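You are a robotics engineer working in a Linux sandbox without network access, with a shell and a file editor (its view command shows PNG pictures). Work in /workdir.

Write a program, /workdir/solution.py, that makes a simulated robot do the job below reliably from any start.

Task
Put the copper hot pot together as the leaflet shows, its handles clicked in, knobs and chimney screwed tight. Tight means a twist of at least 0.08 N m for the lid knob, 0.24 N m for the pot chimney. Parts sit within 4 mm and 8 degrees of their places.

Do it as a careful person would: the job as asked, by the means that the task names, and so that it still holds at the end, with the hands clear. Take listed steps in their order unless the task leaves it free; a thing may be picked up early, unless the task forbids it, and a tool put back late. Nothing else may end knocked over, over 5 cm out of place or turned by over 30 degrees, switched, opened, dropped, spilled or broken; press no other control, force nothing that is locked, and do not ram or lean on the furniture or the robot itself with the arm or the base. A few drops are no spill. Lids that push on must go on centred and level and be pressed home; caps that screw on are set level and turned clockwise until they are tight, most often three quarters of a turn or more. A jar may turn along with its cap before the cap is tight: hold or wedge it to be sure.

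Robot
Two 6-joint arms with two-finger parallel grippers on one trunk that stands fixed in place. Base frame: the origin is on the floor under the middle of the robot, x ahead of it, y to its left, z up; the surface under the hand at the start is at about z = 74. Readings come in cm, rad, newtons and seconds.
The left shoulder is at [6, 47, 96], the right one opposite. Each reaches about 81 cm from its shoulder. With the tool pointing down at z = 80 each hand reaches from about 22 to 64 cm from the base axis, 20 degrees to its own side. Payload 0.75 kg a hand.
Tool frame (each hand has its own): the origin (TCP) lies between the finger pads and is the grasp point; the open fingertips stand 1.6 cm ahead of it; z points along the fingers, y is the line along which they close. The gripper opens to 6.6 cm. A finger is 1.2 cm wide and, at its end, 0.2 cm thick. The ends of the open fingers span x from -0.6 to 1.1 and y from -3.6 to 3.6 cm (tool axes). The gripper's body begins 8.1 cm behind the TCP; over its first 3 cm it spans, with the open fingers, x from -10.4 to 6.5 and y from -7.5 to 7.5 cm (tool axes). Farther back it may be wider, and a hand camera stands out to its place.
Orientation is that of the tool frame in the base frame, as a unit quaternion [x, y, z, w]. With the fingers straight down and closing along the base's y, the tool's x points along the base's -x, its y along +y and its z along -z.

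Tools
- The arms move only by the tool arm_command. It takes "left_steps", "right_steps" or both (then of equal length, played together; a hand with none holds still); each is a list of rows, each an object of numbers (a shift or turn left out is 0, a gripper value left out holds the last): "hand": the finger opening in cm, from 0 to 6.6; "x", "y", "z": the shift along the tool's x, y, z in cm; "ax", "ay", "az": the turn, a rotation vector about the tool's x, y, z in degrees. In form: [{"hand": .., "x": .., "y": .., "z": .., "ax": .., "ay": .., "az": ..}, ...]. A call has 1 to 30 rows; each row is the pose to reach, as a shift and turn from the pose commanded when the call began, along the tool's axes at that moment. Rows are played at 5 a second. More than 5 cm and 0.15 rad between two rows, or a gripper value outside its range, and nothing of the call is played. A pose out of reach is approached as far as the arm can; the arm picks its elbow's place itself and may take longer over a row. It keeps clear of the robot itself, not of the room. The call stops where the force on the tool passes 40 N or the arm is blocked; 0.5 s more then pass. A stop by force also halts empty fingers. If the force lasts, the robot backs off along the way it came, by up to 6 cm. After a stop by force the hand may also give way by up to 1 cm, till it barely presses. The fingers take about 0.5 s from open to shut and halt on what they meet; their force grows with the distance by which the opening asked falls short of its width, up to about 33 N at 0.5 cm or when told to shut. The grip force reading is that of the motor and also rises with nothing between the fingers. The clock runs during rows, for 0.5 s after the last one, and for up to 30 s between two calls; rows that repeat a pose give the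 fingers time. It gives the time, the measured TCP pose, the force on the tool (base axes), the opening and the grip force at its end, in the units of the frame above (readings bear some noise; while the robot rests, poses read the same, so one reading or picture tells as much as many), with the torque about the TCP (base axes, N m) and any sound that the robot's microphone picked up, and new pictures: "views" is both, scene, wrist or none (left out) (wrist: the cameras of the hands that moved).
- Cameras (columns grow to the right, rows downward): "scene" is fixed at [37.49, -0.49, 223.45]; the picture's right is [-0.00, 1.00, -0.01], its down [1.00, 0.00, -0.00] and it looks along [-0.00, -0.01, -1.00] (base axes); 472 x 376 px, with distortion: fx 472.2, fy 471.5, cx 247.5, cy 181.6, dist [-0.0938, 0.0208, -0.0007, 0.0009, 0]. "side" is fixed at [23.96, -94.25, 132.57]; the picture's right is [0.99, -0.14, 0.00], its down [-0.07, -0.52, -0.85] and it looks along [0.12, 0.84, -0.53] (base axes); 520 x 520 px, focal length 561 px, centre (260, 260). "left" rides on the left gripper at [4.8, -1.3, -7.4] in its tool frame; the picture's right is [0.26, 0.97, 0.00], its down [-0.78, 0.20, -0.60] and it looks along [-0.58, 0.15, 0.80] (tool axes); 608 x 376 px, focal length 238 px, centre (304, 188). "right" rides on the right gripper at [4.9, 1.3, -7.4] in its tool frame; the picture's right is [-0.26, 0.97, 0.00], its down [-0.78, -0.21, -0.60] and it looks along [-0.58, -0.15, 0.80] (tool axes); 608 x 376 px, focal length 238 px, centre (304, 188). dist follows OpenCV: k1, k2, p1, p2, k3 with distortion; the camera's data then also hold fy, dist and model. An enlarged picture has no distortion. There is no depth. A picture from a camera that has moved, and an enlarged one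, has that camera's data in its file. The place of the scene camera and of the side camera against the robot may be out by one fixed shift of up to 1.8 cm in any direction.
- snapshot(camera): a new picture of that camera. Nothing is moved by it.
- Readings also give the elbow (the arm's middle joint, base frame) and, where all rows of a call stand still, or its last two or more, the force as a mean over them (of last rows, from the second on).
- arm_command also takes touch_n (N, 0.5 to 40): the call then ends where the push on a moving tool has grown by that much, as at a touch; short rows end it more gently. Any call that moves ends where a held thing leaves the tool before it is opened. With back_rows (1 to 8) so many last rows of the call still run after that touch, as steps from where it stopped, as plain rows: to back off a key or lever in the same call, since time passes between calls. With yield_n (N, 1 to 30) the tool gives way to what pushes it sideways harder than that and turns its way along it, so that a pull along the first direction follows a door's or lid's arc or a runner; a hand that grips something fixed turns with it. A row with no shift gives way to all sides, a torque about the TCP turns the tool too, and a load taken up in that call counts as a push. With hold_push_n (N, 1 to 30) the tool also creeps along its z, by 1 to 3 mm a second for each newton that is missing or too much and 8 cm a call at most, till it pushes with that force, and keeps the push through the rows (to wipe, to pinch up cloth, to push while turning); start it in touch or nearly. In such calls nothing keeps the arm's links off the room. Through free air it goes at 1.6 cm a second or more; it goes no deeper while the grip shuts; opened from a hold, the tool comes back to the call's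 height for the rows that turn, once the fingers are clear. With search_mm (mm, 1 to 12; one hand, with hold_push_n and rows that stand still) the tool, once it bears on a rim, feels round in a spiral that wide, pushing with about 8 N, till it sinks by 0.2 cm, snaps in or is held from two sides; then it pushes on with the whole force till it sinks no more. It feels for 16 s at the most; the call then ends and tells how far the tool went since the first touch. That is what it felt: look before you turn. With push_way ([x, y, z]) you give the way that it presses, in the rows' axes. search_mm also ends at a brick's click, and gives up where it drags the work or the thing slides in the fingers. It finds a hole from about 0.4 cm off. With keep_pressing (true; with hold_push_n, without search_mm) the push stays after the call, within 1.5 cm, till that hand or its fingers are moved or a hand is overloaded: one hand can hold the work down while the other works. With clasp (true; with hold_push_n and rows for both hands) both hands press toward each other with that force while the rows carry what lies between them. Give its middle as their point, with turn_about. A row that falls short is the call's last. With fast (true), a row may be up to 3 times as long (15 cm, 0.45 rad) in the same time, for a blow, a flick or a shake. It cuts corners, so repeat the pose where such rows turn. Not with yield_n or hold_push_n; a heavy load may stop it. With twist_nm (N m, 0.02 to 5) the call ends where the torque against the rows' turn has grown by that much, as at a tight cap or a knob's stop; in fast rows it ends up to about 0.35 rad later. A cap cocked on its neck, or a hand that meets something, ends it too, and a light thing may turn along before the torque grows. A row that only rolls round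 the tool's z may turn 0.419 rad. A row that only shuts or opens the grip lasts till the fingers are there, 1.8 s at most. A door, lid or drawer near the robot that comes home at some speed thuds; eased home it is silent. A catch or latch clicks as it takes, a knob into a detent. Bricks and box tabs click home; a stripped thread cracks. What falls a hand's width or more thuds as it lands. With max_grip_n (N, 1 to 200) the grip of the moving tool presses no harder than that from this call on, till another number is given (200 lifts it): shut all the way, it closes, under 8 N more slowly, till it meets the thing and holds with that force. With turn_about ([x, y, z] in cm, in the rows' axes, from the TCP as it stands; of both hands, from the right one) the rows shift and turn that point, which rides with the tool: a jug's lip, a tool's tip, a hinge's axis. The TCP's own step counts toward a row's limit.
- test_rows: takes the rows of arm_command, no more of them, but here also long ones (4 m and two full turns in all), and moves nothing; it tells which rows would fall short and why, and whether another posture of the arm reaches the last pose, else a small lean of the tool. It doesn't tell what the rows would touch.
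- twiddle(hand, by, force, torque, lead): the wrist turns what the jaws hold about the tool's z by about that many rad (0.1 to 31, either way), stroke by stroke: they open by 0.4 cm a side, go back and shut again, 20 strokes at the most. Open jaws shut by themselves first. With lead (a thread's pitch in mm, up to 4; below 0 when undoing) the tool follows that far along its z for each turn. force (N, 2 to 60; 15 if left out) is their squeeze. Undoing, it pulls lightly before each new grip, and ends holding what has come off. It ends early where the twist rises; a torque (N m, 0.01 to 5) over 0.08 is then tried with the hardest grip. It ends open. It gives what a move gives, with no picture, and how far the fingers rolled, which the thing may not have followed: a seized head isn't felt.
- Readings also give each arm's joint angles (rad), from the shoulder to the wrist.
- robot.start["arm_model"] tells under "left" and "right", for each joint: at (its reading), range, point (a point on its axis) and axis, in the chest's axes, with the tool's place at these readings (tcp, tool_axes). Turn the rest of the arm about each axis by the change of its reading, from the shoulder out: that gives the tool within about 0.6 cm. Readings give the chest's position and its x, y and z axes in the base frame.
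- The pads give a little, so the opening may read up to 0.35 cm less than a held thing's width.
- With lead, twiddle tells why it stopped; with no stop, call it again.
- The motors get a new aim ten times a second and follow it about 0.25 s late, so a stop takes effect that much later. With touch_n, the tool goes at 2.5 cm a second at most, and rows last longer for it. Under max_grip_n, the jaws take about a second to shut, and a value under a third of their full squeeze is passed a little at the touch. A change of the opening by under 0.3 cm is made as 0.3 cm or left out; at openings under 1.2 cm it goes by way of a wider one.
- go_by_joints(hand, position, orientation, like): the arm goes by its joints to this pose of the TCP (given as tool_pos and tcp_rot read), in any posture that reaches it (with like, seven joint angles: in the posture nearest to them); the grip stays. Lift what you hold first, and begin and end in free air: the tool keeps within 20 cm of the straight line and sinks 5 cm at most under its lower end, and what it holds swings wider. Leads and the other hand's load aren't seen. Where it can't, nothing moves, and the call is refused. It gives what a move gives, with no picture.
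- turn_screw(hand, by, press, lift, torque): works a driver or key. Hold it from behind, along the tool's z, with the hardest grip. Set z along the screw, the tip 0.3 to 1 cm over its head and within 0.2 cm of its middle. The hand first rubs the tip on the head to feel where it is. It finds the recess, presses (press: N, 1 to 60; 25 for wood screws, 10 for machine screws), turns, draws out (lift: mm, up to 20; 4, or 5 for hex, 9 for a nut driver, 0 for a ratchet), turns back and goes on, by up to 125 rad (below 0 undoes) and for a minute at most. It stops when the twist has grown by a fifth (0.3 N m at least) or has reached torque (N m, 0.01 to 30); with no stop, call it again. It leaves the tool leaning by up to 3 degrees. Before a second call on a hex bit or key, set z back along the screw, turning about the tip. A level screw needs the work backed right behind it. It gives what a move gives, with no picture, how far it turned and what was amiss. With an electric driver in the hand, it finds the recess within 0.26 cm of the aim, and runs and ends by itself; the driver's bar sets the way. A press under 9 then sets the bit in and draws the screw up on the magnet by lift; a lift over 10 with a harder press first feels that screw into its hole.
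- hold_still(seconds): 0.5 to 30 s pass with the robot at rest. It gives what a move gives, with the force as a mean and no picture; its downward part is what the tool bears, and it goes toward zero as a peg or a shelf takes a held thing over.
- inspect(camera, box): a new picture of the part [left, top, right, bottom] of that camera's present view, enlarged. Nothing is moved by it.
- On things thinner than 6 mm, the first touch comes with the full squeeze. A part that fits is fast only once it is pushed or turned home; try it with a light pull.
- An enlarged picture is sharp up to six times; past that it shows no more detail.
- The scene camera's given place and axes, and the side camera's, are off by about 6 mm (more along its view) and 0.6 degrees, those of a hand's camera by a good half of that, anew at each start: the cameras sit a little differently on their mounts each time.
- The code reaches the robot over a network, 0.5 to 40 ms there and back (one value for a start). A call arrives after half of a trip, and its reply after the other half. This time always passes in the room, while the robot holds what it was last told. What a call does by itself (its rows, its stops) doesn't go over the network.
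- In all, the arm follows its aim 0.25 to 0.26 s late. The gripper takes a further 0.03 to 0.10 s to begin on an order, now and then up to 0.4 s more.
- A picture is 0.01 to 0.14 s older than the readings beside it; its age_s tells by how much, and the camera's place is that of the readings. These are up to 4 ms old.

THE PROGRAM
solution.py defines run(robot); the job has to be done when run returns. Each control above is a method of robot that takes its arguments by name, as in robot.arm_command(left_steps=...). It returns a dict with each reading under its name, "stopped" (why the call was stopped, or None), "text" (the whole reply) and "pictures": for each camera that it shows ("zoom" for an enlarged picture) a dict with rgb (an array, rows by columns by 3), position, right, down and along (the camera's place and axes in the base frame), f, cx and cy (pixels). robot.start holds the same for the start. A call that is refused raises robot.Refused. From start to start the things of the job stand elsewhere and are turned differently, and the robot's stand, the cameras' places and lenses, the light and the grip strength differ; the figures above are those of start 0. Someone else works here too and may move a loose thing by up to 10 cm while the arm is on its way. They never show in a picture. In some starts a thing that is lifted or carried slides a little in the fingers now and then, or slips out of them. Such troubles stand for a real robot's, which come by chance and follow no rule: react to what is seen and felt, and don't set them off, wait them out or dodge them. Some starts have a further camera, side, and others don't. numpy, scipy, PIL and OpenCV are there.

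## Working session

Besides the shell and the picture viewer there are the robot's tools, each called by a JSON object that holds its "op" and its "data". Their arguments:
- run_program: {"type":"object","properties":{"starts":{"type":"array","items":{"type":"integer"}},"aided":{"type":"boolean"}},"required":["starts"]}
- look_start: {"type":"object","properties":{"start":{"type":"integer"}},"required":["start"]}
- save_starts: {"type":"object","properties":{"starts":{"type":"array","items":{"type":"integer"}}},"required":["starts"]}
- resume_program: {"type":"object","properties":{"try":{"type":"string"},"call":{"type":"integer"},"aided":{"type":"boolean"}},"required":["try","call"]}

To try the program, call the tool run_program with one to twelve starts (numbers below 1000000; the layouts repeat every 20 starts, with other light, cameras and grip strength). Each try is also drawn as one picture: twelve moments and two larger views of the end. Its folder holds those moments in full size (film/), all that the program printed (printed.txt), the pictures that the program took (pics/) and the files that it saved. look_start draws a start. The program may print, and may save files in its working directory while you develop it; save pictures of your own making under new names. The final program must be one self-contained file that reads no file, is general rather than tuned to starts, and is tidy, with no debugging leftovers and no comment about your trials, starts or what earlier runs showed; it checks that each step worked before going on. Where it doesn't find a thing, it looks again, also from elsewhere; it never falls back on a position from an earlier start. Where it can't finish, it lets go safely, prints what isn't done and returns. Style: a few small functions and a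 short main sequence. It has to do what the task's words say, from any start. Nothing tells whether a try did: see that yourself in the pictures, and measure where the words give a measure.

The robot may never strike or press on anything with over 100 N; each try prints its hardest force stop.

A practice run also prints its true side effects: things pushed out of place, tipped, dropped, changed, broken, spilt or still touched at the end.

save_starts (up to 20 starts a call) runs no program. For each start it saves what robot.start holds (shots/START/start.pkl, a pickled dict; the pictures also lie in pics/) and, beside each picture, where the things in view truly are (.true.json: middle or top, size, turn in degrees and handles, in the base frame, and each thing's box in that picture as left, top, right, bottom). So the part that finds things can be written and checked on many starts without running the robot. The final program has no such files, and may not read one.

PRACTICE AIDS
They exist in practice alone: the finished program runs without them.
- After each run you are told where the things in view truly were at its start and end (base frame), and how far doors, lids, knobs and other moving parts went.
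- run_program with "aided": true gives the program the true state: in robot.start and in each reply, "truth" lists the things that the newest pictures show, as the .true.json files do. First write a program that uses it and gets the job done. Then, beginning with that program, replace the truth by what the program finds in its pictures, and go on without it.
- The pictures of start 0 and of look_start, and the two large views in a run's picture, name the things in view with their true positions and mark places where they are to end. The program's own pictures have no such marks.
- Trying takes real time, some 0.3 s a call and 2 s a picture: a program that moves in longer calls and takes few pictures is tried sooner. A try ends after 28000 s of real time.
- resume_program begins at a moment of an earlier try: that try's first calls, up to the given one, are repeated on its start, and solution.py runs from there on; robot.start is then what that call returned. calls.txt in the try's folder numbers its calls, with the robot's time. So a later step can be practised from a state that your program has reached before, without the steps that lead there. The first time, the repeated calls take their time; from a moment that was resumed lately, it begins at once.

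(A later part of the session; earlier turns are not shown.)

View /workdir/pics/tr039.png

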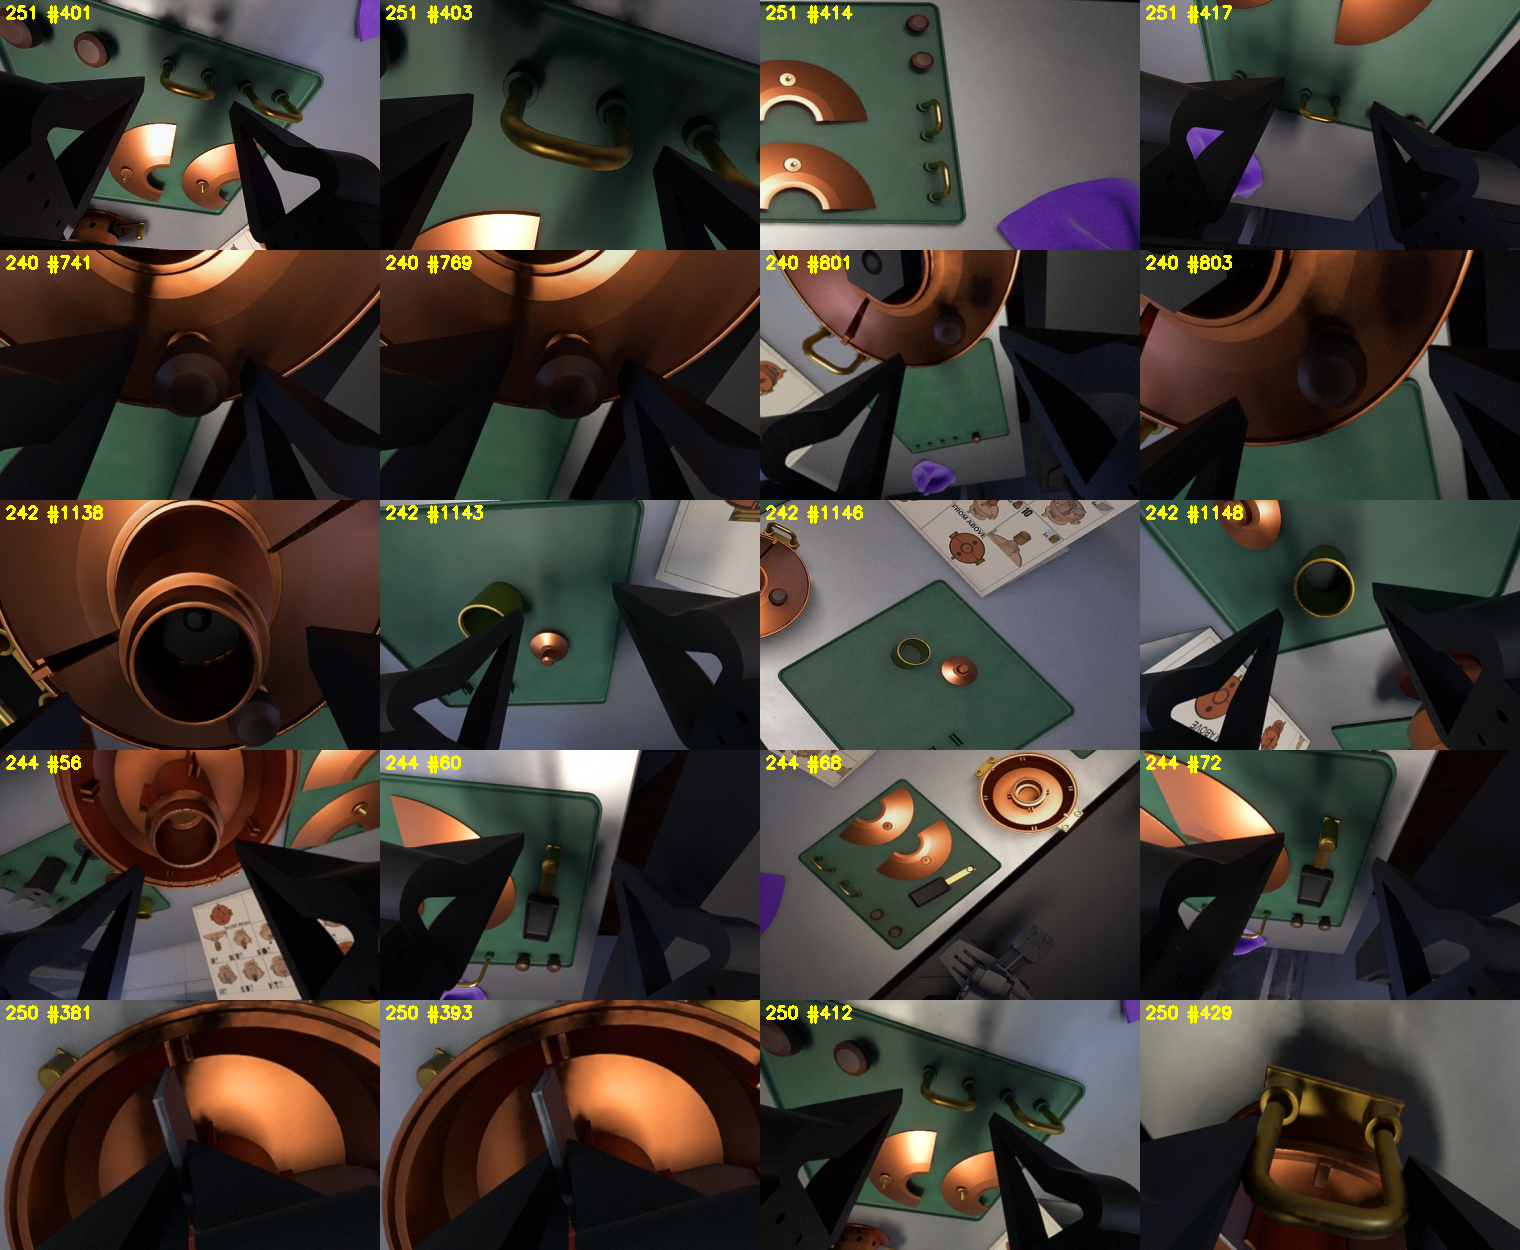

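```bash
cd /workdir && python3 - <<'E'
import glob,re,cv2,numpy as np
r='runs/039_start250'
P=sorted((int(re.match(r'\d+',p.split('/')[-1]).group()),p) for p in glob.glob(r+'/pics/*.png'))
sel=[(n,p) for n,p in P if n in(401,406)]+[(n,p) for n,p in P if 440<n<560 and 'zoom' not in p][:7]
ims=[]
for n,p in sel[:9]:
    im=cv2.resize(cv2.imread(p),(456,282),interpolation=cv2.INTER_AREA); cv2.putText(im,str(n),(5,18),0,.6,(0,255,255),2); ims.append(im)
ims+=[ims[0]*0]*(9-len(ims)); cv2.imwrite('pics/div250b.png',np.vstack([np.hstack(ims[i:i+3]) for i in range(0,9,3)]))
E
```

```text
(no output)
```

View /workdir/pics/div250b.png

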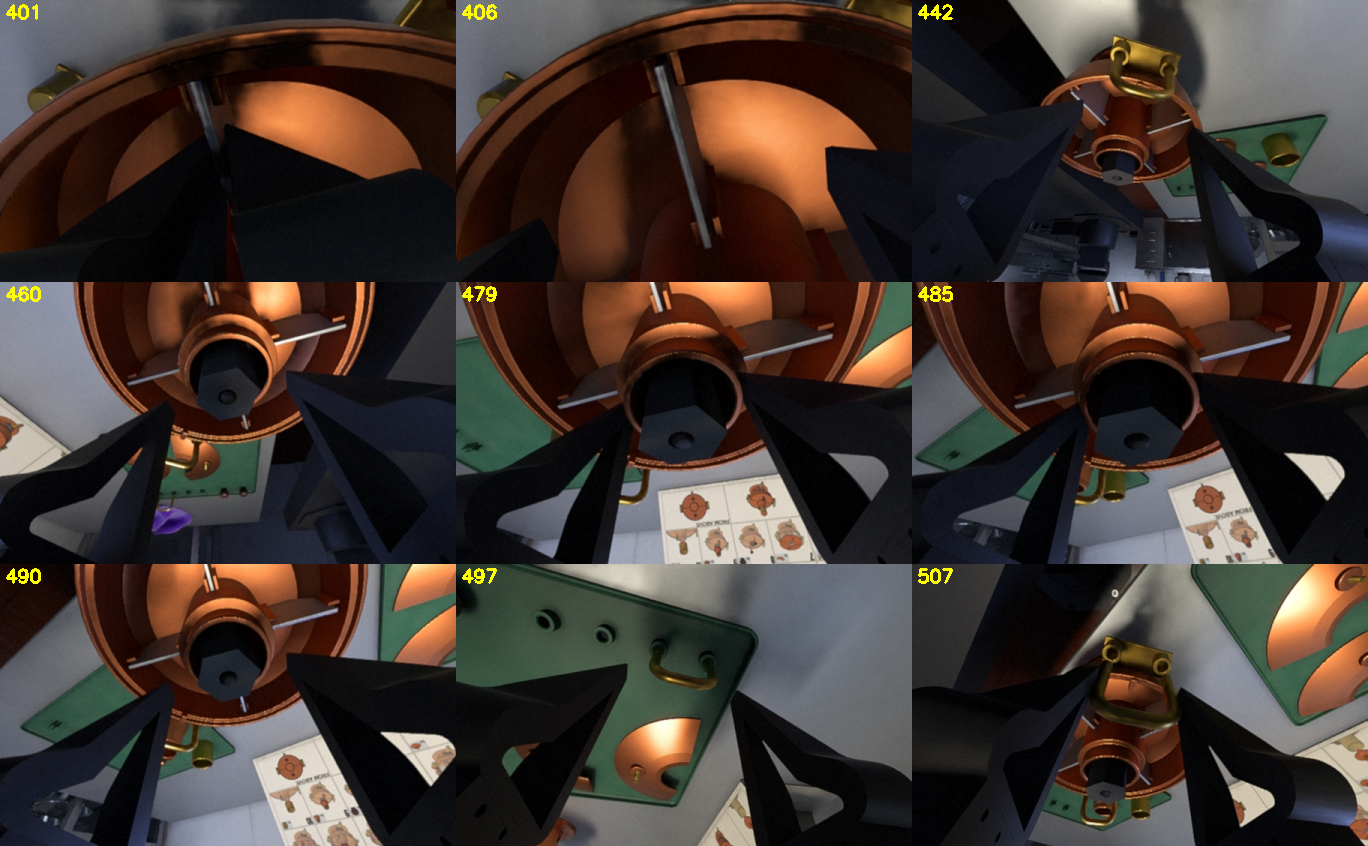

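```bash
cd /workdir && ls runs/039_start240/pics/*.png | sed 's/.*\///; s/_.*//' | sort -n | awk '$1>640 && $1<1010' | tr '\n' ' '; echo; sed -n 768,799p runs/039_start240/calls.txt | awk '{printf "%s:%s:%s ", $1,$2,substr($4,1,3)}'; echo; sed -n 803,830p runs/039_start240/calls.txt | awk '{printf "%s:%s:%s ", $1,$2,substr($4,1,3)}'
```

```text
643 648 654 656 661 663 664 666 670 672 675 678 682 712 741 769 798 801 803 810 822 827 829 845 858 863 869 871 876 879 880 882 885 889 892 897 926 955 983 1001 1006 1008 
768:1016.8:ins 769:1019.2:arm 770:1019.9:go_ 771:1023.2:arm 772:1024.5:arm 773:1024.6:sna 774:1026.9:arm 775:1026.9:ins 776:1029.8:arm 777:1031.5:arm 778:1033.4:arm 779:1034.4:arm 780:1035.5:arm 781:1036.7:arm 782:1037.8:arm 783:1039.0:arm 784:1040.1:arm 785:1041.2:arm 786:1042.4:arm 787:1043.5:arm 788:1044.9:arm 789:1046.1:arm 790:1047.4:arm 791:1047.4:sna 792:1050.2:arm 793:1051.6:arm 794:1052.8:arm 795:1054.1:arm 796:1055.2:arm 797:1056.4:arm 798:1057.5:arm 799:1058.7:arm 
803:1062.3:sna 804:1064.9:arm 805:1067.5:arm 806:1069.2:arm 807:1070.3:arm 808:1070.3:sna 809:1072.7:arm 810:1073.4:go_ 811:1078.7:arm 812:1081.3:arm 813:1083.8:arm 814:1083.8:sna 815:1085.4:arm 816:1085.4:ins 817:1087.2:arm 818:1088.8:arm 819:1090.7:arm 820:1092.5:arm 821:1092.5:ins 822:1096.5:arm 823:1097.7:arm 824:1097.7:sna 825:1099.4:ins 826:1101.5:arm 827:1101.5:ins 828:1103.8:arm 829:1105.0:arm 830:1105.0:ins 
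```

{"op": "run_program", "data": {"starts": [241,245,246,248,249,254,257,259], "aided": false}}

```text
start 241: the program ran to its end; ended at 1444 s after 1103 calls; force stops 0; side effects: none; picture: runs/040_start241/film.png
truly, at the start (base frame, cm): copper hot pot middle [49.5, -8.0, 81.2], turned -90.0 degrees; ash pan middle [32.9, 17.7, 76.0], turned 178.0 degrees; fire grate middle [39.9, -28.4, 78.5], turned -105.0 degrees; charcoal stick middle [37.6, -37.1, 78.1], turned -105.0 degrees; broth divider middle [32.5, -48.3, 76.9], turned -105.0 degrees; broth divider middle [36.4, -49.3, 76.9], turned -105.0 degrees; broth divider middle [40.3, -50.4, 76.9], turned -105.0 degrees; broth divider middle [44.1, -51.4, 76.9], turned -105.0 degrees; half lid middle [42.9, 18.2, 75.9], turned -92.0 degrees; half lid middle [55.7, 17.7, 75.9], turned -92.0 degrees; draught pipe middle [60.4, -34.9, 76.9], turned -105.0 degrees; damper cap middle [54.9, -43.8, 76.1], turned -105.0 degrees; loop handle middle [48.2, 35.0, 77.3], turned -92.0 degrees; loop handle middle [57.2, 34.6, 77.3], turned -92.0 degrees; lid knob middle [33.2, 35.7, 75.7], turned -92.0 degrees; lid knob middle [39.2, 35.4, 75.7], turned -92.0 degrees
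truly, at the end (base frame, cm): copper hot pot middle [34.9, -6.8, 81.2], turned -152.0 degrees; ash pan middle [32.8, -2.9, 76.2], turned -152.0 degrees; fire grate middle [34.8, -6.7, 86.6], turned -78.0 degrees; charcoal stick middle [34.7, -6.8, 86.7], turned -78.0 degrees; broth divider middle [33.0, -12.8, 82.5], turned -107.0 degrees; broth divider middle [40.9, -8.7, 82.5], turned -17.0 degrees; broth divider middle [28.9, -4.9, 82.5], turned 163.0 degrees; broth divider middle [36.8, -0.8, 82.5], turned 73.0 degrees; half lid middle [32.6, -2.2, 87.0], turned -154.0 degrees; half lid middle [37.3, -11.3, 87.0], turned 27.0 degrees; draught pipe middle [34.8, -6.9, 96.3], turned -106.0 degrees; damper cap middle [34.9, -6.9, 99.8], turned -108.0 degrees; loop handle middle [24.8, -12.1, 86.5], turned 28.0 degrees; loop handle middle [45.0, -1.6, 86.5], turned -152.0 degrees; lid knob middle [37.9, -12.5, 88.5], turned 84.0 degrees; lid knob middle [32.0, -1.0, 88.5], turned -96.0 degrees
trouble: the right arm stopped: stopped in row 7 (right hand): the held thing left the tool; the commanded pose is now the measured one
the hot pot is put together

start 245: the program ran to its end; ended at 1342 s after 1041 calls; force stops 0; side effects: none; picture: runs/040_start245/film.png
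truly, at the start (base frame, cm): copper hot pot middle [46.4, 1.9, 81.2], turned -90.0 degrees; ash pan middle [27.5, 26.5, 76.0], turned 180.0 degrees; fire grate middle [29.8, -21.0, 78.5], turned -82.0 degrees; charcoal stick middle [31.0, -29.9, 78.1], turned -82.0 degrees; broth divider middle [30.6, -42.2, 76.9], turned -82.0 degrees; broth divider middle [34.6, -41.7, 76.9], turned -82.0 degrees; broth divider middle [38.5, -41.1, 76.9], turned -82.0 degrees; broth divider middle [42.5, -40.6, 76.9], turned -82.0 degrees; half lid middle [37.5, 27.5, 75.9], turned -90.0 degrees; half lid middle [50.3, 27.5, 75.9], turned -90.0 degrees; draught pipe middle [51.2, -19.2, 76.9], turned -82.0 degrees; damper cap middle [49.6, -29.5, 76.1], turned -82.0 degrees; loop handle middle [42.0, 44.5, 77.3], turned -90.0 degrees; loop handle middle [51.0, 44.5, 77.3], turned -90.0 degrees; lid knob middle [27.0, 44.5, 75.7], turned -90.0 degrees; lid knob middle [33.0, 44.5, 75.7], turned -90.0 degrees
truly, at the end (base frame, cm): copper hot pot middle [30.2, -1.6, 81.2], turned 28.0 degrees; ash pan middle [32.2, -5.5, 76.2], turned 28.0 degrees; fire grate middle [30.2, -1.5, 86.6], turned 118.0 degrees; charcoal stick middle [30.3, -1.5, 86.7], turned 102.0 degrees; broth divider middle [24.1, 0.3, 82.5], turned 163.0 degrees; half lid middle [32.5, -6.0, 87.0], turned 28.0 degrees; half lid middle [27.7, 3.0, 87.0], turned -151.0 degrees; draught pipe middle [30.2, -1.5, 96.3], turned -84.0 degrees; damper cap middle [30.2, -1.6, 99.8], turned -83.0 degrees; loop handle middle [40.2, 3.8, 86.5], turned -152.0 degrees; loop handle middle [20.1, -6.9, 86.5], turned 28.0 degrees; lid knob middle [33.1, -7.2, 88.5], turned 88.0 degrees; lid knob middle [27.0, 4.1,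 88.5], turned -96.0 degrees; pot chimney middle [30.2, -1.6, 91.1], turned 92.0 degrees; green draining tray middle [40.0, 32.0, 74.7], turned -90.0 degrees; green draining tray middle [42.6, -30.4, 74.9], turned -82.0 degrees
the hot pot is put together

start 246: the program ran to its end; ended at 1493 s after 1172 calls; force stops 0; side effects: none; picture: runs/040_start246/film.png
truly, at the start (base frame, cm): copper hot pot middle [44.5, -3.0, 81.2], turned -90.0 degrees; ash pan middle [29.5, 22.4, 76.0], turned 179.0 degrees; fire grate middle [33.6, -23.1, 78.5], turned -92.0 degrees; charcoal stick middle [33.3, -32.1, 78.1], turned -92.0 degrees; broth divider middle [31.0, -44.2, 76.9], turned -92.0 degrees; broth divider middle [35.0, -44.3, 76.9], turned -92.0 degrees; broth divider middle [39.0, -44.4, 76.9], turned -92.0 degrees; broth divider middle [43.0, -44.5, 76.9], turned -92.0 degrees; half lid middle [39.5, 23.2, 75.9], turned -91.0 degrees; half lid middle [52.3, 22.9, 75.9], turned -91.0 degrees; draught pipe middle [55.0, -24.8, 76.9], turned -92.0 degrees; damper cap middle [51.8, -34.7, 76.1], turned -92.0 degrees; loop handle middle [44.4, 40.1, 77.3], turned -91.0 degrees; loop handle middle [53.4, 39.9, 77.3], turned -91.0 degrees; lid knob middle [29.4, 40.4, 75.7], turned -91.0 degrees; lid knob middle [35.4, 40.3, 75.7], turned -91.0 degrees
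truly, at the end (base frame, cm): copper hot pot middle [31.3, -3.1, 81.2], turned 26.0 degrees; ash pan middle [33.2, -7.1, 76.2], turned 26.0 degrees; fire grate middle [31.3, -3.2, 86.6], turned 101.0 degrees; charcoal stick middle [31.2, -3.2, 86.7], turned 116.0 degrees; broth divider middle [33.3, 2.9, 82.5], turned 71.0 degrees; broth divider middle [25.3, -1.1, 82.5], turned 161.0 degrees; broth divider middle [37.2, -5.1, 82.5], turned -19.0 degrees; broth divider middle [29.2, -9.0, 82.5], turned -109.0 degrees; half lid middle [33.4, -7.6, 87.0], turned 26.0 degrees; half lid middle [28.9, 1.5, 87.0], turned -152.0 degrees; draught pipe middle [31.3, -3.0, 96.3], turned -95.0 degrees; damper cap middle [31.3, -3.1, 99.8], turned -95.0 degrees; loop handle middle [41.5, 1.9, 86.5], turned -154.0 degrees; loop handle middle [21.0, -8.1, 86.5], turned 26.0 degrees; lid knob middle [34.0, -8.9, 88.5], turned 84.0 degrees; lid knob middle [28.2, 2.7, 88.5], turned -93.0 degrees
trouble: the pot is not where it should be
trouble: the left arm stopped: stopped in row 6 (left hand): the held thing left the tool; the commanded pose is now the measured one
the hot pot is put together

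start 248: the program ran to its end; ended at 1480 s after 1155 calls; force stops 0; side effects: none; picture: runs/040_start248/film.png
truly, at the start (base frame, cm): copper hot pot middle [40.1, 2.1, 81.2], turned -5.0 degrees; ash pan middle [32.7, 26.7, 76.0], turned 179.0 degrees; fire grate middle [34.5, -21.0, 78.5], turned -88.0 degrees; charcoal stick middle [34.8, -30.0, 78.1], turned -88.0 degrees; broth divider middle [33.2, -42.1, 76.9], turned -88.0 degrees; broth divider middle [37.2, -42.0, 76.9], turned -88.0 degrees; broth divider middle [41.2, -41.9, 76.9], turned -88.0 degrees; broth divider middle [45.2, -41.7, 76.9], turned -88.0 degrees; half lid middle [42.7, 27.6, 75.9], turned -91.0 degrees; half lid middle [55.5, 27.4, 75.9], turned -91.0 degrees; draught pipe middle [56.0, -21.3, 76.9], turned -88.0 degrees; damper cap middle [53.4, -31.4, 76.1], turned -88.0 degrees; loop handle middle [47.5, 44.5, 77.3], turned -91.0 degrees; loop handle middle [56.5, 44.4, 77.3], turned -91.0 degrees; lid knob middle [32.5, 44.7, 75.7], turned -91.0 degrees; lid knob middle [38.5, 44.6, 75.7], turned -91.0 degrees
truly, at the end (base frame, cm): copper hot pot middle [32.6, -2.0, 81.2], turned 23.0 degrees; ash pan middle [34.3, -6.1, 76.2], turned 23.0 degrees; fire grate middle [32.6, -2.1, 86.6], turned 113.0 degrees; charcoal stick middle [32.6, -2.0, 86.7], turned 84.0 degrees; broth divider middle [38.4, -4.5, 82.5], turned -22.0 degrees; broth divider middle [30.2, -7.9, 82.5], turned -112.0 degrees; half lid middle [34.5, -6.7, 87.0], turned 23.0 degrees; half lid middle [30.7, 2.5, 87.0], turned -157.0 degrees; draught pipe middle [32.6, -2.0, 96.3], turned -91.0 degrees; damper cap middle [32.6, -1.9, 99.8], turned -93.0 degrees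; loop handle middle [43.1, 2.3, 86.5], turned -157.0 degrees; loop handle middle [22.1, -6.4, 86.5], turned 23.0 degrees; lid knob middle [35.0, -8.0, 88.5], turned 83.0 degrees; lid knob middle [30.2, 3.8, 88.5], turned -98.0 degrees; pot chimney middle [32.6, -2.0, 91.1], turned 93.0 degrees
trouble: the pot is not where it should be
trouble: the right arm stopped: stopped in row 5 (right hand): the held thing left the tool; the commanded pose is now the measured one
the hot pot is put together

start 249: the program ran to its end; ended at 1481 s after 1154 calls; force stops 0; side effects: none; picture: runs/040_start249/film.png
truly, at the start (base frame, cm): copper hot pot middle [44.5, 2.0, 81.2], turned -90.0 degrees; ash pan middle [27.5, 26.5, 76.0], turned 180.0 degrees; fire grate middle [31.6, -18.1, 78.5], turned -98.0 degrees; charcoal stick middle [30.3, -27.0, 78.1], turned -98.0 degrees; broth divider middle [26.6, -38.7, 76.9], turned -98.0 degrees; broth divider middle [30.5, -39.3, 76.9], turned -98.0 degrees; broth divider middle [34.5, -39.8, 76.9], turned -98.0 degrees; broth divider middle [38.5, -40.4, 76.9], turned -98.0 degrees; half lid middle [37.5, 27.5, 75.9], turned -90.0 degrees; half lid middle [50.3, 27.5, 75.9], turned -90.0 degrees; draught pipe middle [52.7, -22.1, 76.9], turned -98.0 degrees; damper cap middle [48.3, -31.6, 76.1], turned -98.0 degrees; loop handle middle [42.0, 44.5, 77.3], turned -90.0 degrees; loop handle middle [51.0, 44.5, 77.3], turned -90.0 degrees; lid knob middle [27.0, 44.5, 75.7], turned -90.0 degrees; lid knob middle [33.0, 44.5, 75.7], turned -90.0 degrees
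truly, at the end (base frame, cm): copper hot pot middle [31.0, 1.4, 81.2], turned -151.0 degrees; ash pan middle [28.9, 5.3, 76.2], turned -152.0 degrees; fire grate middle [31.0, 1.4, 86.6], turned -77.0 degrees; charcoal stick middle [31.0, 1.4, 86.7], turned -152.0 degrees; broth divider middle [29.2, -4.7, 82.5], turned -107.0 degrees; broth divider middle [37.1, -0.3, 82.5], turned -17.0 degrees; broth divider middle [24.8, 3.2, 82.5], turned 164.0 degrees; broth divider middle [32.8, 7.5, 82.5], turned 73.0 degrees; half lid middle [33.3, -3.1, 87.0], turned 28.0 degrees; half lid middle [28.6, 6.0, 87.0], turned -153.0 degrees; draught pipe middle [31.1, 1.5, 96.3], turned -103.0 degrees; damper cap middle [31.1, 1.5, 99.8], turned -99.0 degrees; loop handle middle [41.0, 6.8, 86.5], turned -152.0 degrees; loop handle middle [21.0, -4.1, 86.5], turned -152.0 degrees; lid knob middle [33.9, -4.3, 88.5], turned 147.0 degrees; lid knob middle [28.0, 7.2, 88.5], turned -93.0 degrees
trouble: the right arm stopped: stopped in row 3 (right hand): the held thing left the tool; the commanded pose is now the measured one
the hot pot is put together

start 254: the program ran to its end; ended at 1573 s after 1233 calls; force stops 0; side effects: none; picture: runs/040_start254/film.png
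truly, at the start (base frame, cm): copper hot pot middle [46.2, 2.0, 81.2], turned -174.0 degrees; ash pan middle [32.5, 26.5, 76.0], turned 180.0 degrees; fire grate middle [38.5, -19.3, 78.5], turned -85.0 degrees; charcoal stick middle [39.3, -28.2, 78.1], turned -85.0 degrees; broth divider middle [38.3, -40.5, 76.9], turned -85.0 degrees; broth divider middle [42.3, -40.1, 76.9], turned -85.0 degrees; broth divider middle [46.3, -39.8, 76.9], turned -85.0 degrees; broth divider middle [50.3, -39.5, 76.9], turned -85.0 degrees; half lid middle [42.5, 27.5, 75.9], turned -90.0 degrees; half lid middle [55.3, 27.5, 75.9], turned -90.0 degrees; draught pipe middle [60.0, -18.5, 76.9], turned -85.0 degrees; damper cap middle [57.9, -28.7, 76.1], turned -85.0 degrees; loop handle middle [47.0, 44.5, 77.3], turned -90.0 degrees; loop handle middle [56.0, 44.5, 77.3], turned -90.0 degrees; lid knob middle [32.0, 44.5, 75.7], turned -90.0 degrees; lid knob middle [38.0, 44.5, 75.7], turned -90.0 degrees
truly, at the end (base frame, cm): copper hot pot middle [34.7, -0.2, 81.2], turned 28.0 degrees; ash pan middle [36.8, -4.1, 76.2], turned 28.0 degrees; fire grate middle [34.7, -0.2, 86.6], turned 105.0 degrees; charcoal stick middle [34.6, -0.3, 86.7], turned 75.0 degrees; broth divider middle [36.6, 5.8, 82.5], turned 73.0 degrees; broth divider middle [40.7, -2.1, 82.5], turned -17.0 degrees; broth divider middle [32.8, -6.3, 82.5], turned -107.0 degrees; half lid middle [32.4, 4.1, 87.0], turned -152.0 degrees; half lid middle [37.0, -4.7, 87.0], turned 27.0 degrees; draught pipe middle [34.8, -0.3, 96.3], turned -81.0 degrees; damper cap middle [34.8, -0.3, 99.8], turned -87.0 degrees; loop handle middle [24.6, -5.5, 86.5], turned 28.0 degrees; loop handle middle [44.8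, 5.1, 86.5], turned -152.0 degrees; lid knob middle [37.7, -5.9, 88.5], turned 88.0 degrees; lid knob middle [31.8, 5.3, 88.5], turned -91.0 degrees; pot chimney middle [34.7, -0.2, 91.1], turned 101.0 degrees
trouble: the pipe is not where it should be
the hot pot is put together

start 257: the program ran to its end; ended at 1427 s after 1097 calls; force stops 0; side effects: none; picture: runs/040_start257/film.png
truly, at the start (base frame, cm): copper hot pot middle [49.5, -3.0, 81.2], turned -90.0 degrees; ash pan middle [32.0, 22.8, 76.0], turned 179.0 degrees; fire grate middle [35.5, -25.5, 78.5], turned -92.0 degrees; charcoal stick middle [35.3, -34.5, 78.1], turned -92.0 degrees; broth divider middle [32.9, -46.6, 76.9], turned -92.0 degrees; broth divider middle [36.9, -46.7, 76.9], turned -92.0 degrees; broth divider middle [40.9, -46.8, 76.9], turned -92.0 degrees; broth divider middle [44.9, -47.0, 76.9], turned -92.0 degrees; half lid middle [42.0, 23.6, 75.9], turned -91.0 degrees; half lid middle [54.8, 23.3, 75.9], turned -91.0 degrees; draught pipe middle [57.0, -27.2, 76.9], turned -92.0 degrees; damper cap middle [53.7, -37.1, 76.1], turned -92.0 degrees; loop handle middle [46.9, 40.5, 77.3], turned -91.0 degrees; loop handle middle [55.9, 40.3, 77.3], turned -91.0 degrees; lid knob middle [31.8, 40.8, 75.7], turned -91.0 degrees; lid knob middle [37.8, 40.6, 75.7], turned -91.0 degrees
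truly, at the end (base frame, cm): copper hot pot middle [33.6, -3.6, 81.2], turned -152.0 degrees; ash pan middle [31.5, 0.2, 76.2], turned -152.0 degrees; fire grate middle [33.6, -3.7, 86.6], turned -78.0 degrees; charcoal stick middle [33.6, -3.7, 86.7], turned -63.0 degrees; broth divider middle [31.8, -9.7, 82.5], turned -107.0 degrees; broth divider middle [39.6, -5.5, 82.5], turned -17.0 degrees; broth divider middle [27.6, -1.8, 82.5], turned 163.0 degrees; broth divider middle [35.4, 2.4, 82.5], turned 73.0 degrees; half lid middle [31.3, 1.0, 87.0], turned -154.0 degrees; half lid middle [36.1, -8.0, 87.0], turned 29.0 degrees; draught pipe middle [33.7, -3.6, 96.3], turned -93.0 degrees; damper cap middle [33.7, -3.6, 99.8], turned -94.0 degrees; loop handle middle [23.5, -9.0, 86.5], turned 28.0 degrees; loop handle middle [43.7, 1.7, 86.5], turned -152.0 degrees; lid knob middle [36.8, -9.2, 88.5], turned 92.0 degrees; lid knob middle [30.7, 2.2, 88.5], turned -93.0 degrees
the hot pot is put together

start 259: the program ran to its end; ended at 1579 s after 1212 calls; force stops 0; side effects: none; picture: runs/040_start259/film.png
truly, at the start (base frame, cm): copper hot pot middle [44.4, 1.4, 81.2], turned -3.0 degrees; ash pan middle [31.5, 26.0, 76.0], turned -178.0 degrees; fire grate middle [33.5, -20.1, 78.5], turned -91.0 degrees; charcoal stick middle [33.4, -29.1, 78.1], turned -91.0 degrees; broth divider middle [31.2, -41.2, 76.9], turned -91.0 degrees; broth divider middle [35.2, -41.2, 76.9], turned -91.0 degrees; broth divider middle [39.2, -41.3, 76.9], turned -91.0 degrees; broth divider middle [43.2, -41.4, 76.9], turned -91.0 degrees; half lid middle [41.4, 27.3, 75.9], turned -88.0 degrees; half lid middle [54.2, 27.7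, 75.9], turned -88.0 degrees; draught pipe middle [55.0, -21.4, 76.9], turned -91.0 degrees; damper cap middle [51.9, -31.4, 76.1], turned -91.0 degrees; loop handle middle [45.4, 44.4, 77.3], turned -88.0 degrees; loop handle middle [54.4, 44.8, 77.3], turned -88.0 degrees; lid knob middle [30.4, 43.9, 75.7], turned -88.0 degrees; lid knob middle [36.4, 44.1, 75.7], turned -88.0 degrees
truly, at the end (base frame, cm): copper hot pot middle [35.3, -0.9, 81.2], turned -153.0 degrees; ash pan middle [33.3, 3.0, 76.2], turned -153.0 degrees; fire grate middle [35.4, -1.0, 86.6], turned -79.0 degrees; charcoal stick middle [35.5, -1.0, 86.7], turned -94.0 degrees; broth divider middle [33.4, -6.9, 82.5], turned -108.0 degrees; broth divider middle [41.3, -2.8, 82.5], turned -18.0 degrees; broth divider middle [29.3, 1.0, 82.5], turned 162.0 degrees; broth divider middle [37.2, 5.3, 82.5], turned 72.0 degrees; half lid middle [32.9, 3.6, 87.0], turned -152.0 degrees; half lid middle [37.6, -5.5, 87.0], turned 26.0 degrees; draught pipe middle [35.3, -0.8, 96.3], turned -89.0 degrees; damper cap middle [35.3, -0.8, 99.8], turned -90.0 degrees; loop handle middle [25.2, -6.1, 86.5], turned 28.0 degrees; loop handle middle [45.4, 4.3, 86.5], turned -152.0 degrees; lid knob middle [38.2, -6.7, 88.5], turned 88.0 degrees; lid knob middle [32.2, 4.8, 88.5], turned -89.0 degrees
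the hot pot is put together
```

```bash
cd /workdir; python3 - <<'E'
import glob,re,cv2,json,numpy as np
def load(s): return sorted((int(re.match(r'\d+',p.split('/')[-1]).group()),p) for p in glob.glob(f'runs/040_start{s}/pics/*.png'))
def fit(p,txt,w=300,h=196):
    im=cv2.resize(cv2.imread(p),(w,h),interpolation=cv2.INTER_AREA); cv2.putText(im,txt,(5,18),0,.55,(0,255,255),2); return im
cam=lambda p:json.load(open(p[:-4]+'.json'))
rows=[]
for s,which in ((241,-1),(246,-1),(248,-1),(249,-1),(254,-1)):
    P=load(s); over=[i for i,(n,p) in enumerate(P) if n>8 and 'zoom' in p and cam(p).get('position',[0,0,0])[2]>150]
    print(s,[P[i][0] for i in over]); first=[i for i in over if i-1 not in over][which]
    rows.append(np.hstack([fit(P[k][1],f'{s} #{P[k][0]}') for k in (first-2,first-1,first+1,first+2,first+3)]))
cv2.imwrite('pics/tr040.png',np.vstack(rows))
rows=[]
for s,c in ((245,(30.2,-1.6)),(248,(32.6,-2)),(254,(34.7,-.2))):
    P=[(n,p) for n,p in load(s) if 440<n<680 and 'zoom' not in p and np.hypot(*(np.array(cam(p)['position'][:2])-c))<8 and cam(p)['position'][2]>97]
    print(s,[n for n,p in P]); k=np.linspace(0,len(P)-1,3).astype(int); rows.append(np.hstack([fit(P[j][1],f'{s} #{P[j][0]}',456,282) for j in k]))
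cv2.imwrite('pics/div040.png',np.vstack(rows))
E
```

```text
241 [1099, 1100]
246 [26, 27, 119, 120]
248 [27, 28, 1152, 1153]
249 [179, 180]
254 [1229, 1230]
245 [470, 552, 584, 587, 610]
248 [491, 522, 586, 589, 593, 595, 607, 646, 649, 672]
254 [449, 546, 549, 553, 556, 558, 561, 565, 567, 569, 570, 574, 576, 579, 581, 583, 587, 591, 593, 595, 597, 602, 606, 608, 610, 612, 613, 617, 620, 624, 626, 628, 632, 636, 638, 641, 644, 648, 651, 653, 655, 656, 660, 663, 667, 670, 672, 676, 679]
```

View /workdir/pics/tr040.png

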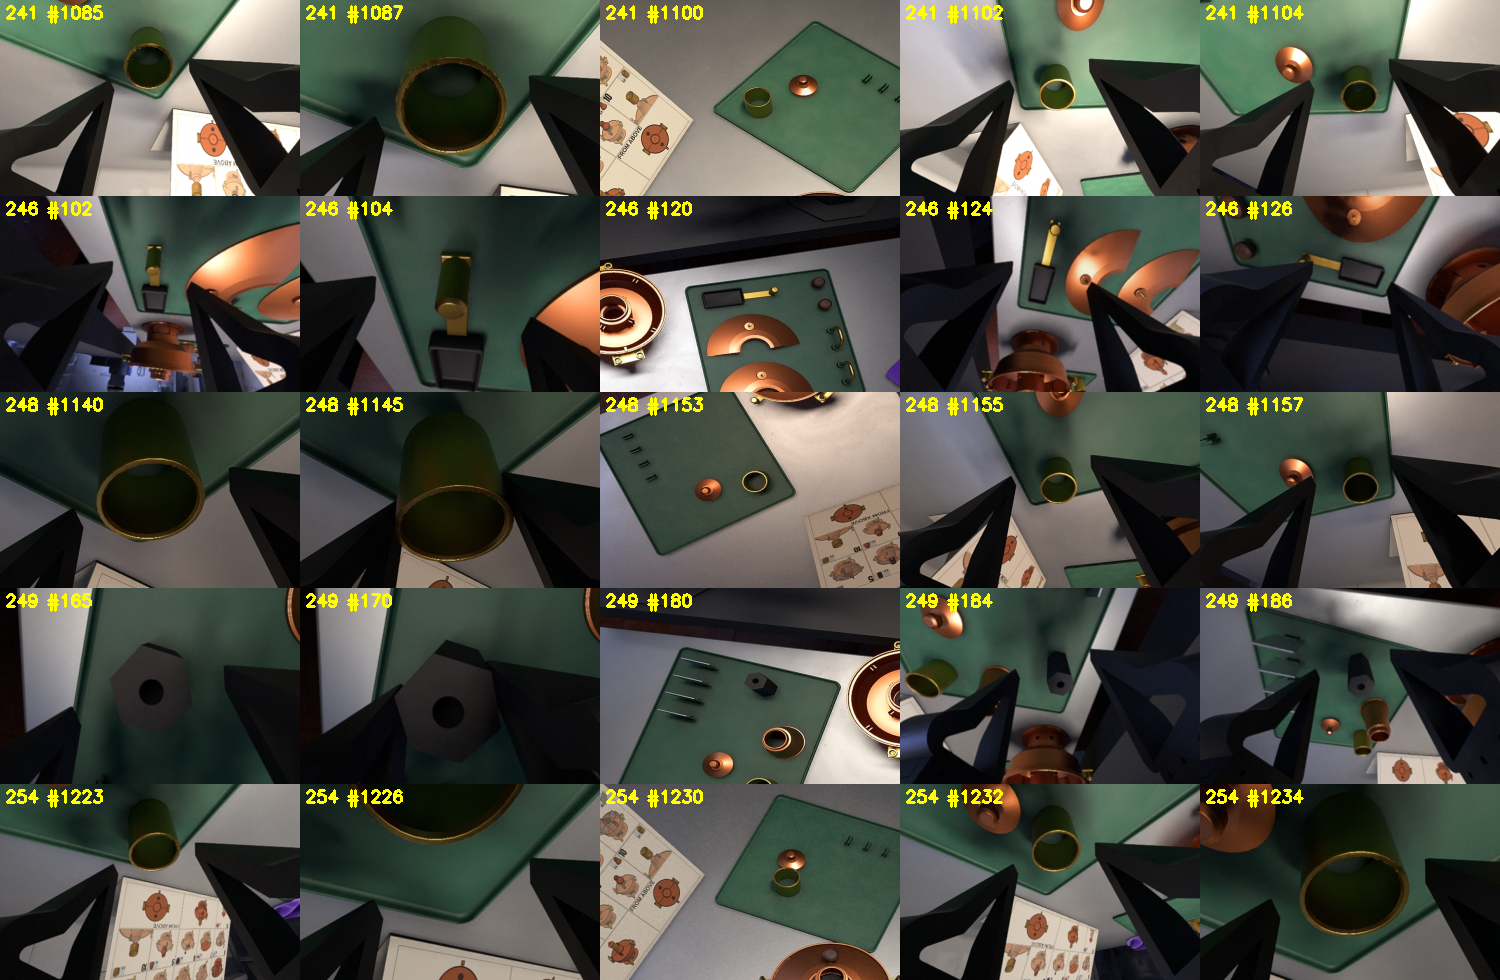

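View /workdir/pics/div040.png

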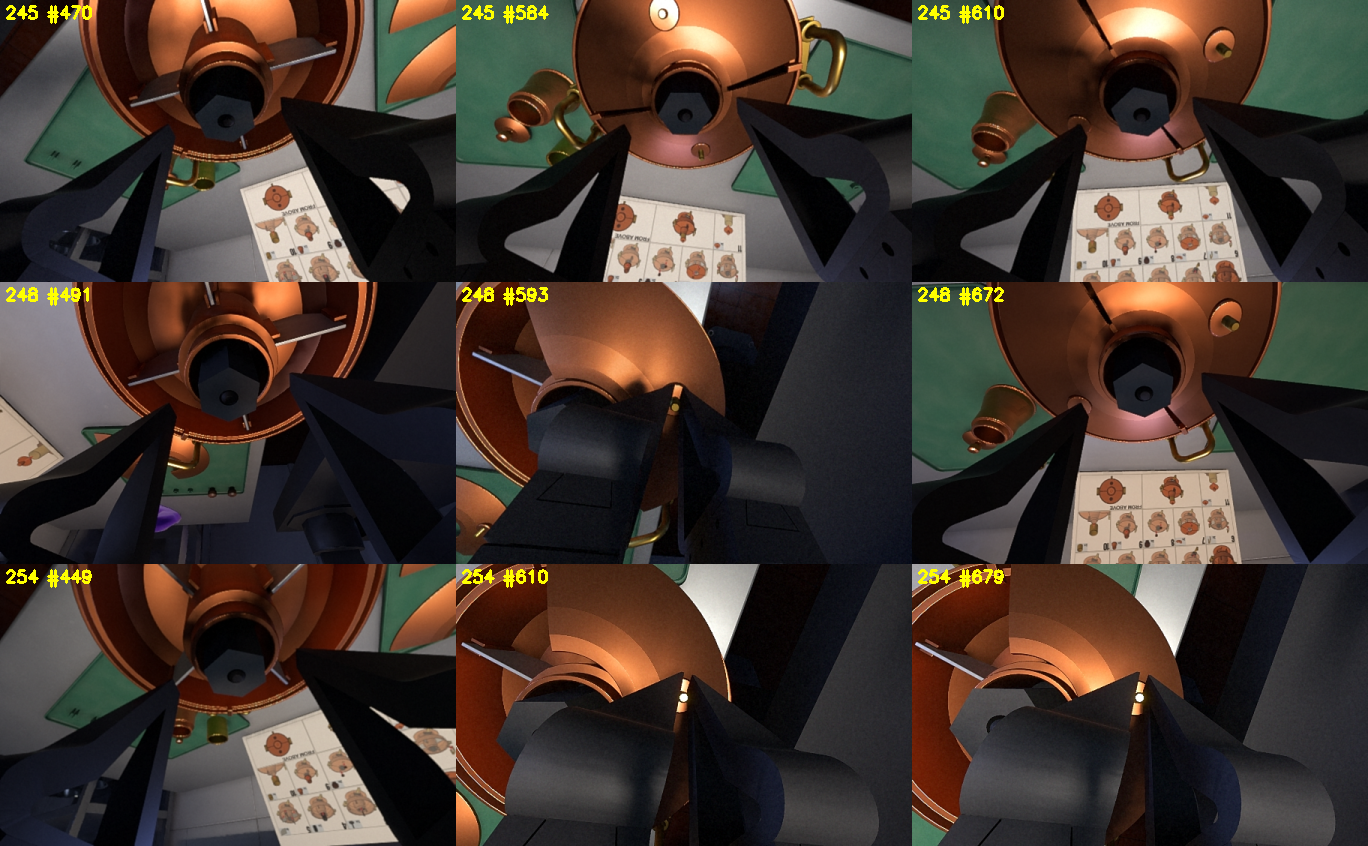

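```bash
cd /workdir && cmp solution.py runs/040_start259/solution.py && cmp solution.py runs/039_start242/solution.py && echo "same file as tried"; grep -nE "open\(|pickle|/workdir|truth|mark\(|time\.sleep|imwrite|np\.load" solution.py; grep -nE "^(import|from) |print\(" solution.py; tail -14 solution.py
```

```text
same file as tried
7:import copy
8:from collections import namedtuple
9:from contextlib import suppress
11:import cv2
12:import numpy as np
13:from scipy.linalg import block_diag
14:from scipy.spatial.transform import Rotation
1681:            print(f"trouble: {trouble}")
1694:            print(f"trouble: {trouble}")
1725:        print(f"given up: {trouble}")
1728:    print(f"not done: {', '.join(to_do)}" if to_do else "the hot pot is put together")


def run(robot):
    world, to_do = World(robot), list(ORDER)
    try:
        prepare(world)
        while to_do:
            persist(world, install, next_part(world, to_do[0]))
            to_do.pop(0)
    except Exception as trouble:
        print(f"given up: {trouble}")
    for arm in world.arms:
        withdraw(world, arm)
    print(f"not done: {', '.join(to_do)}" if to_do else "the hot pot is put together")
```

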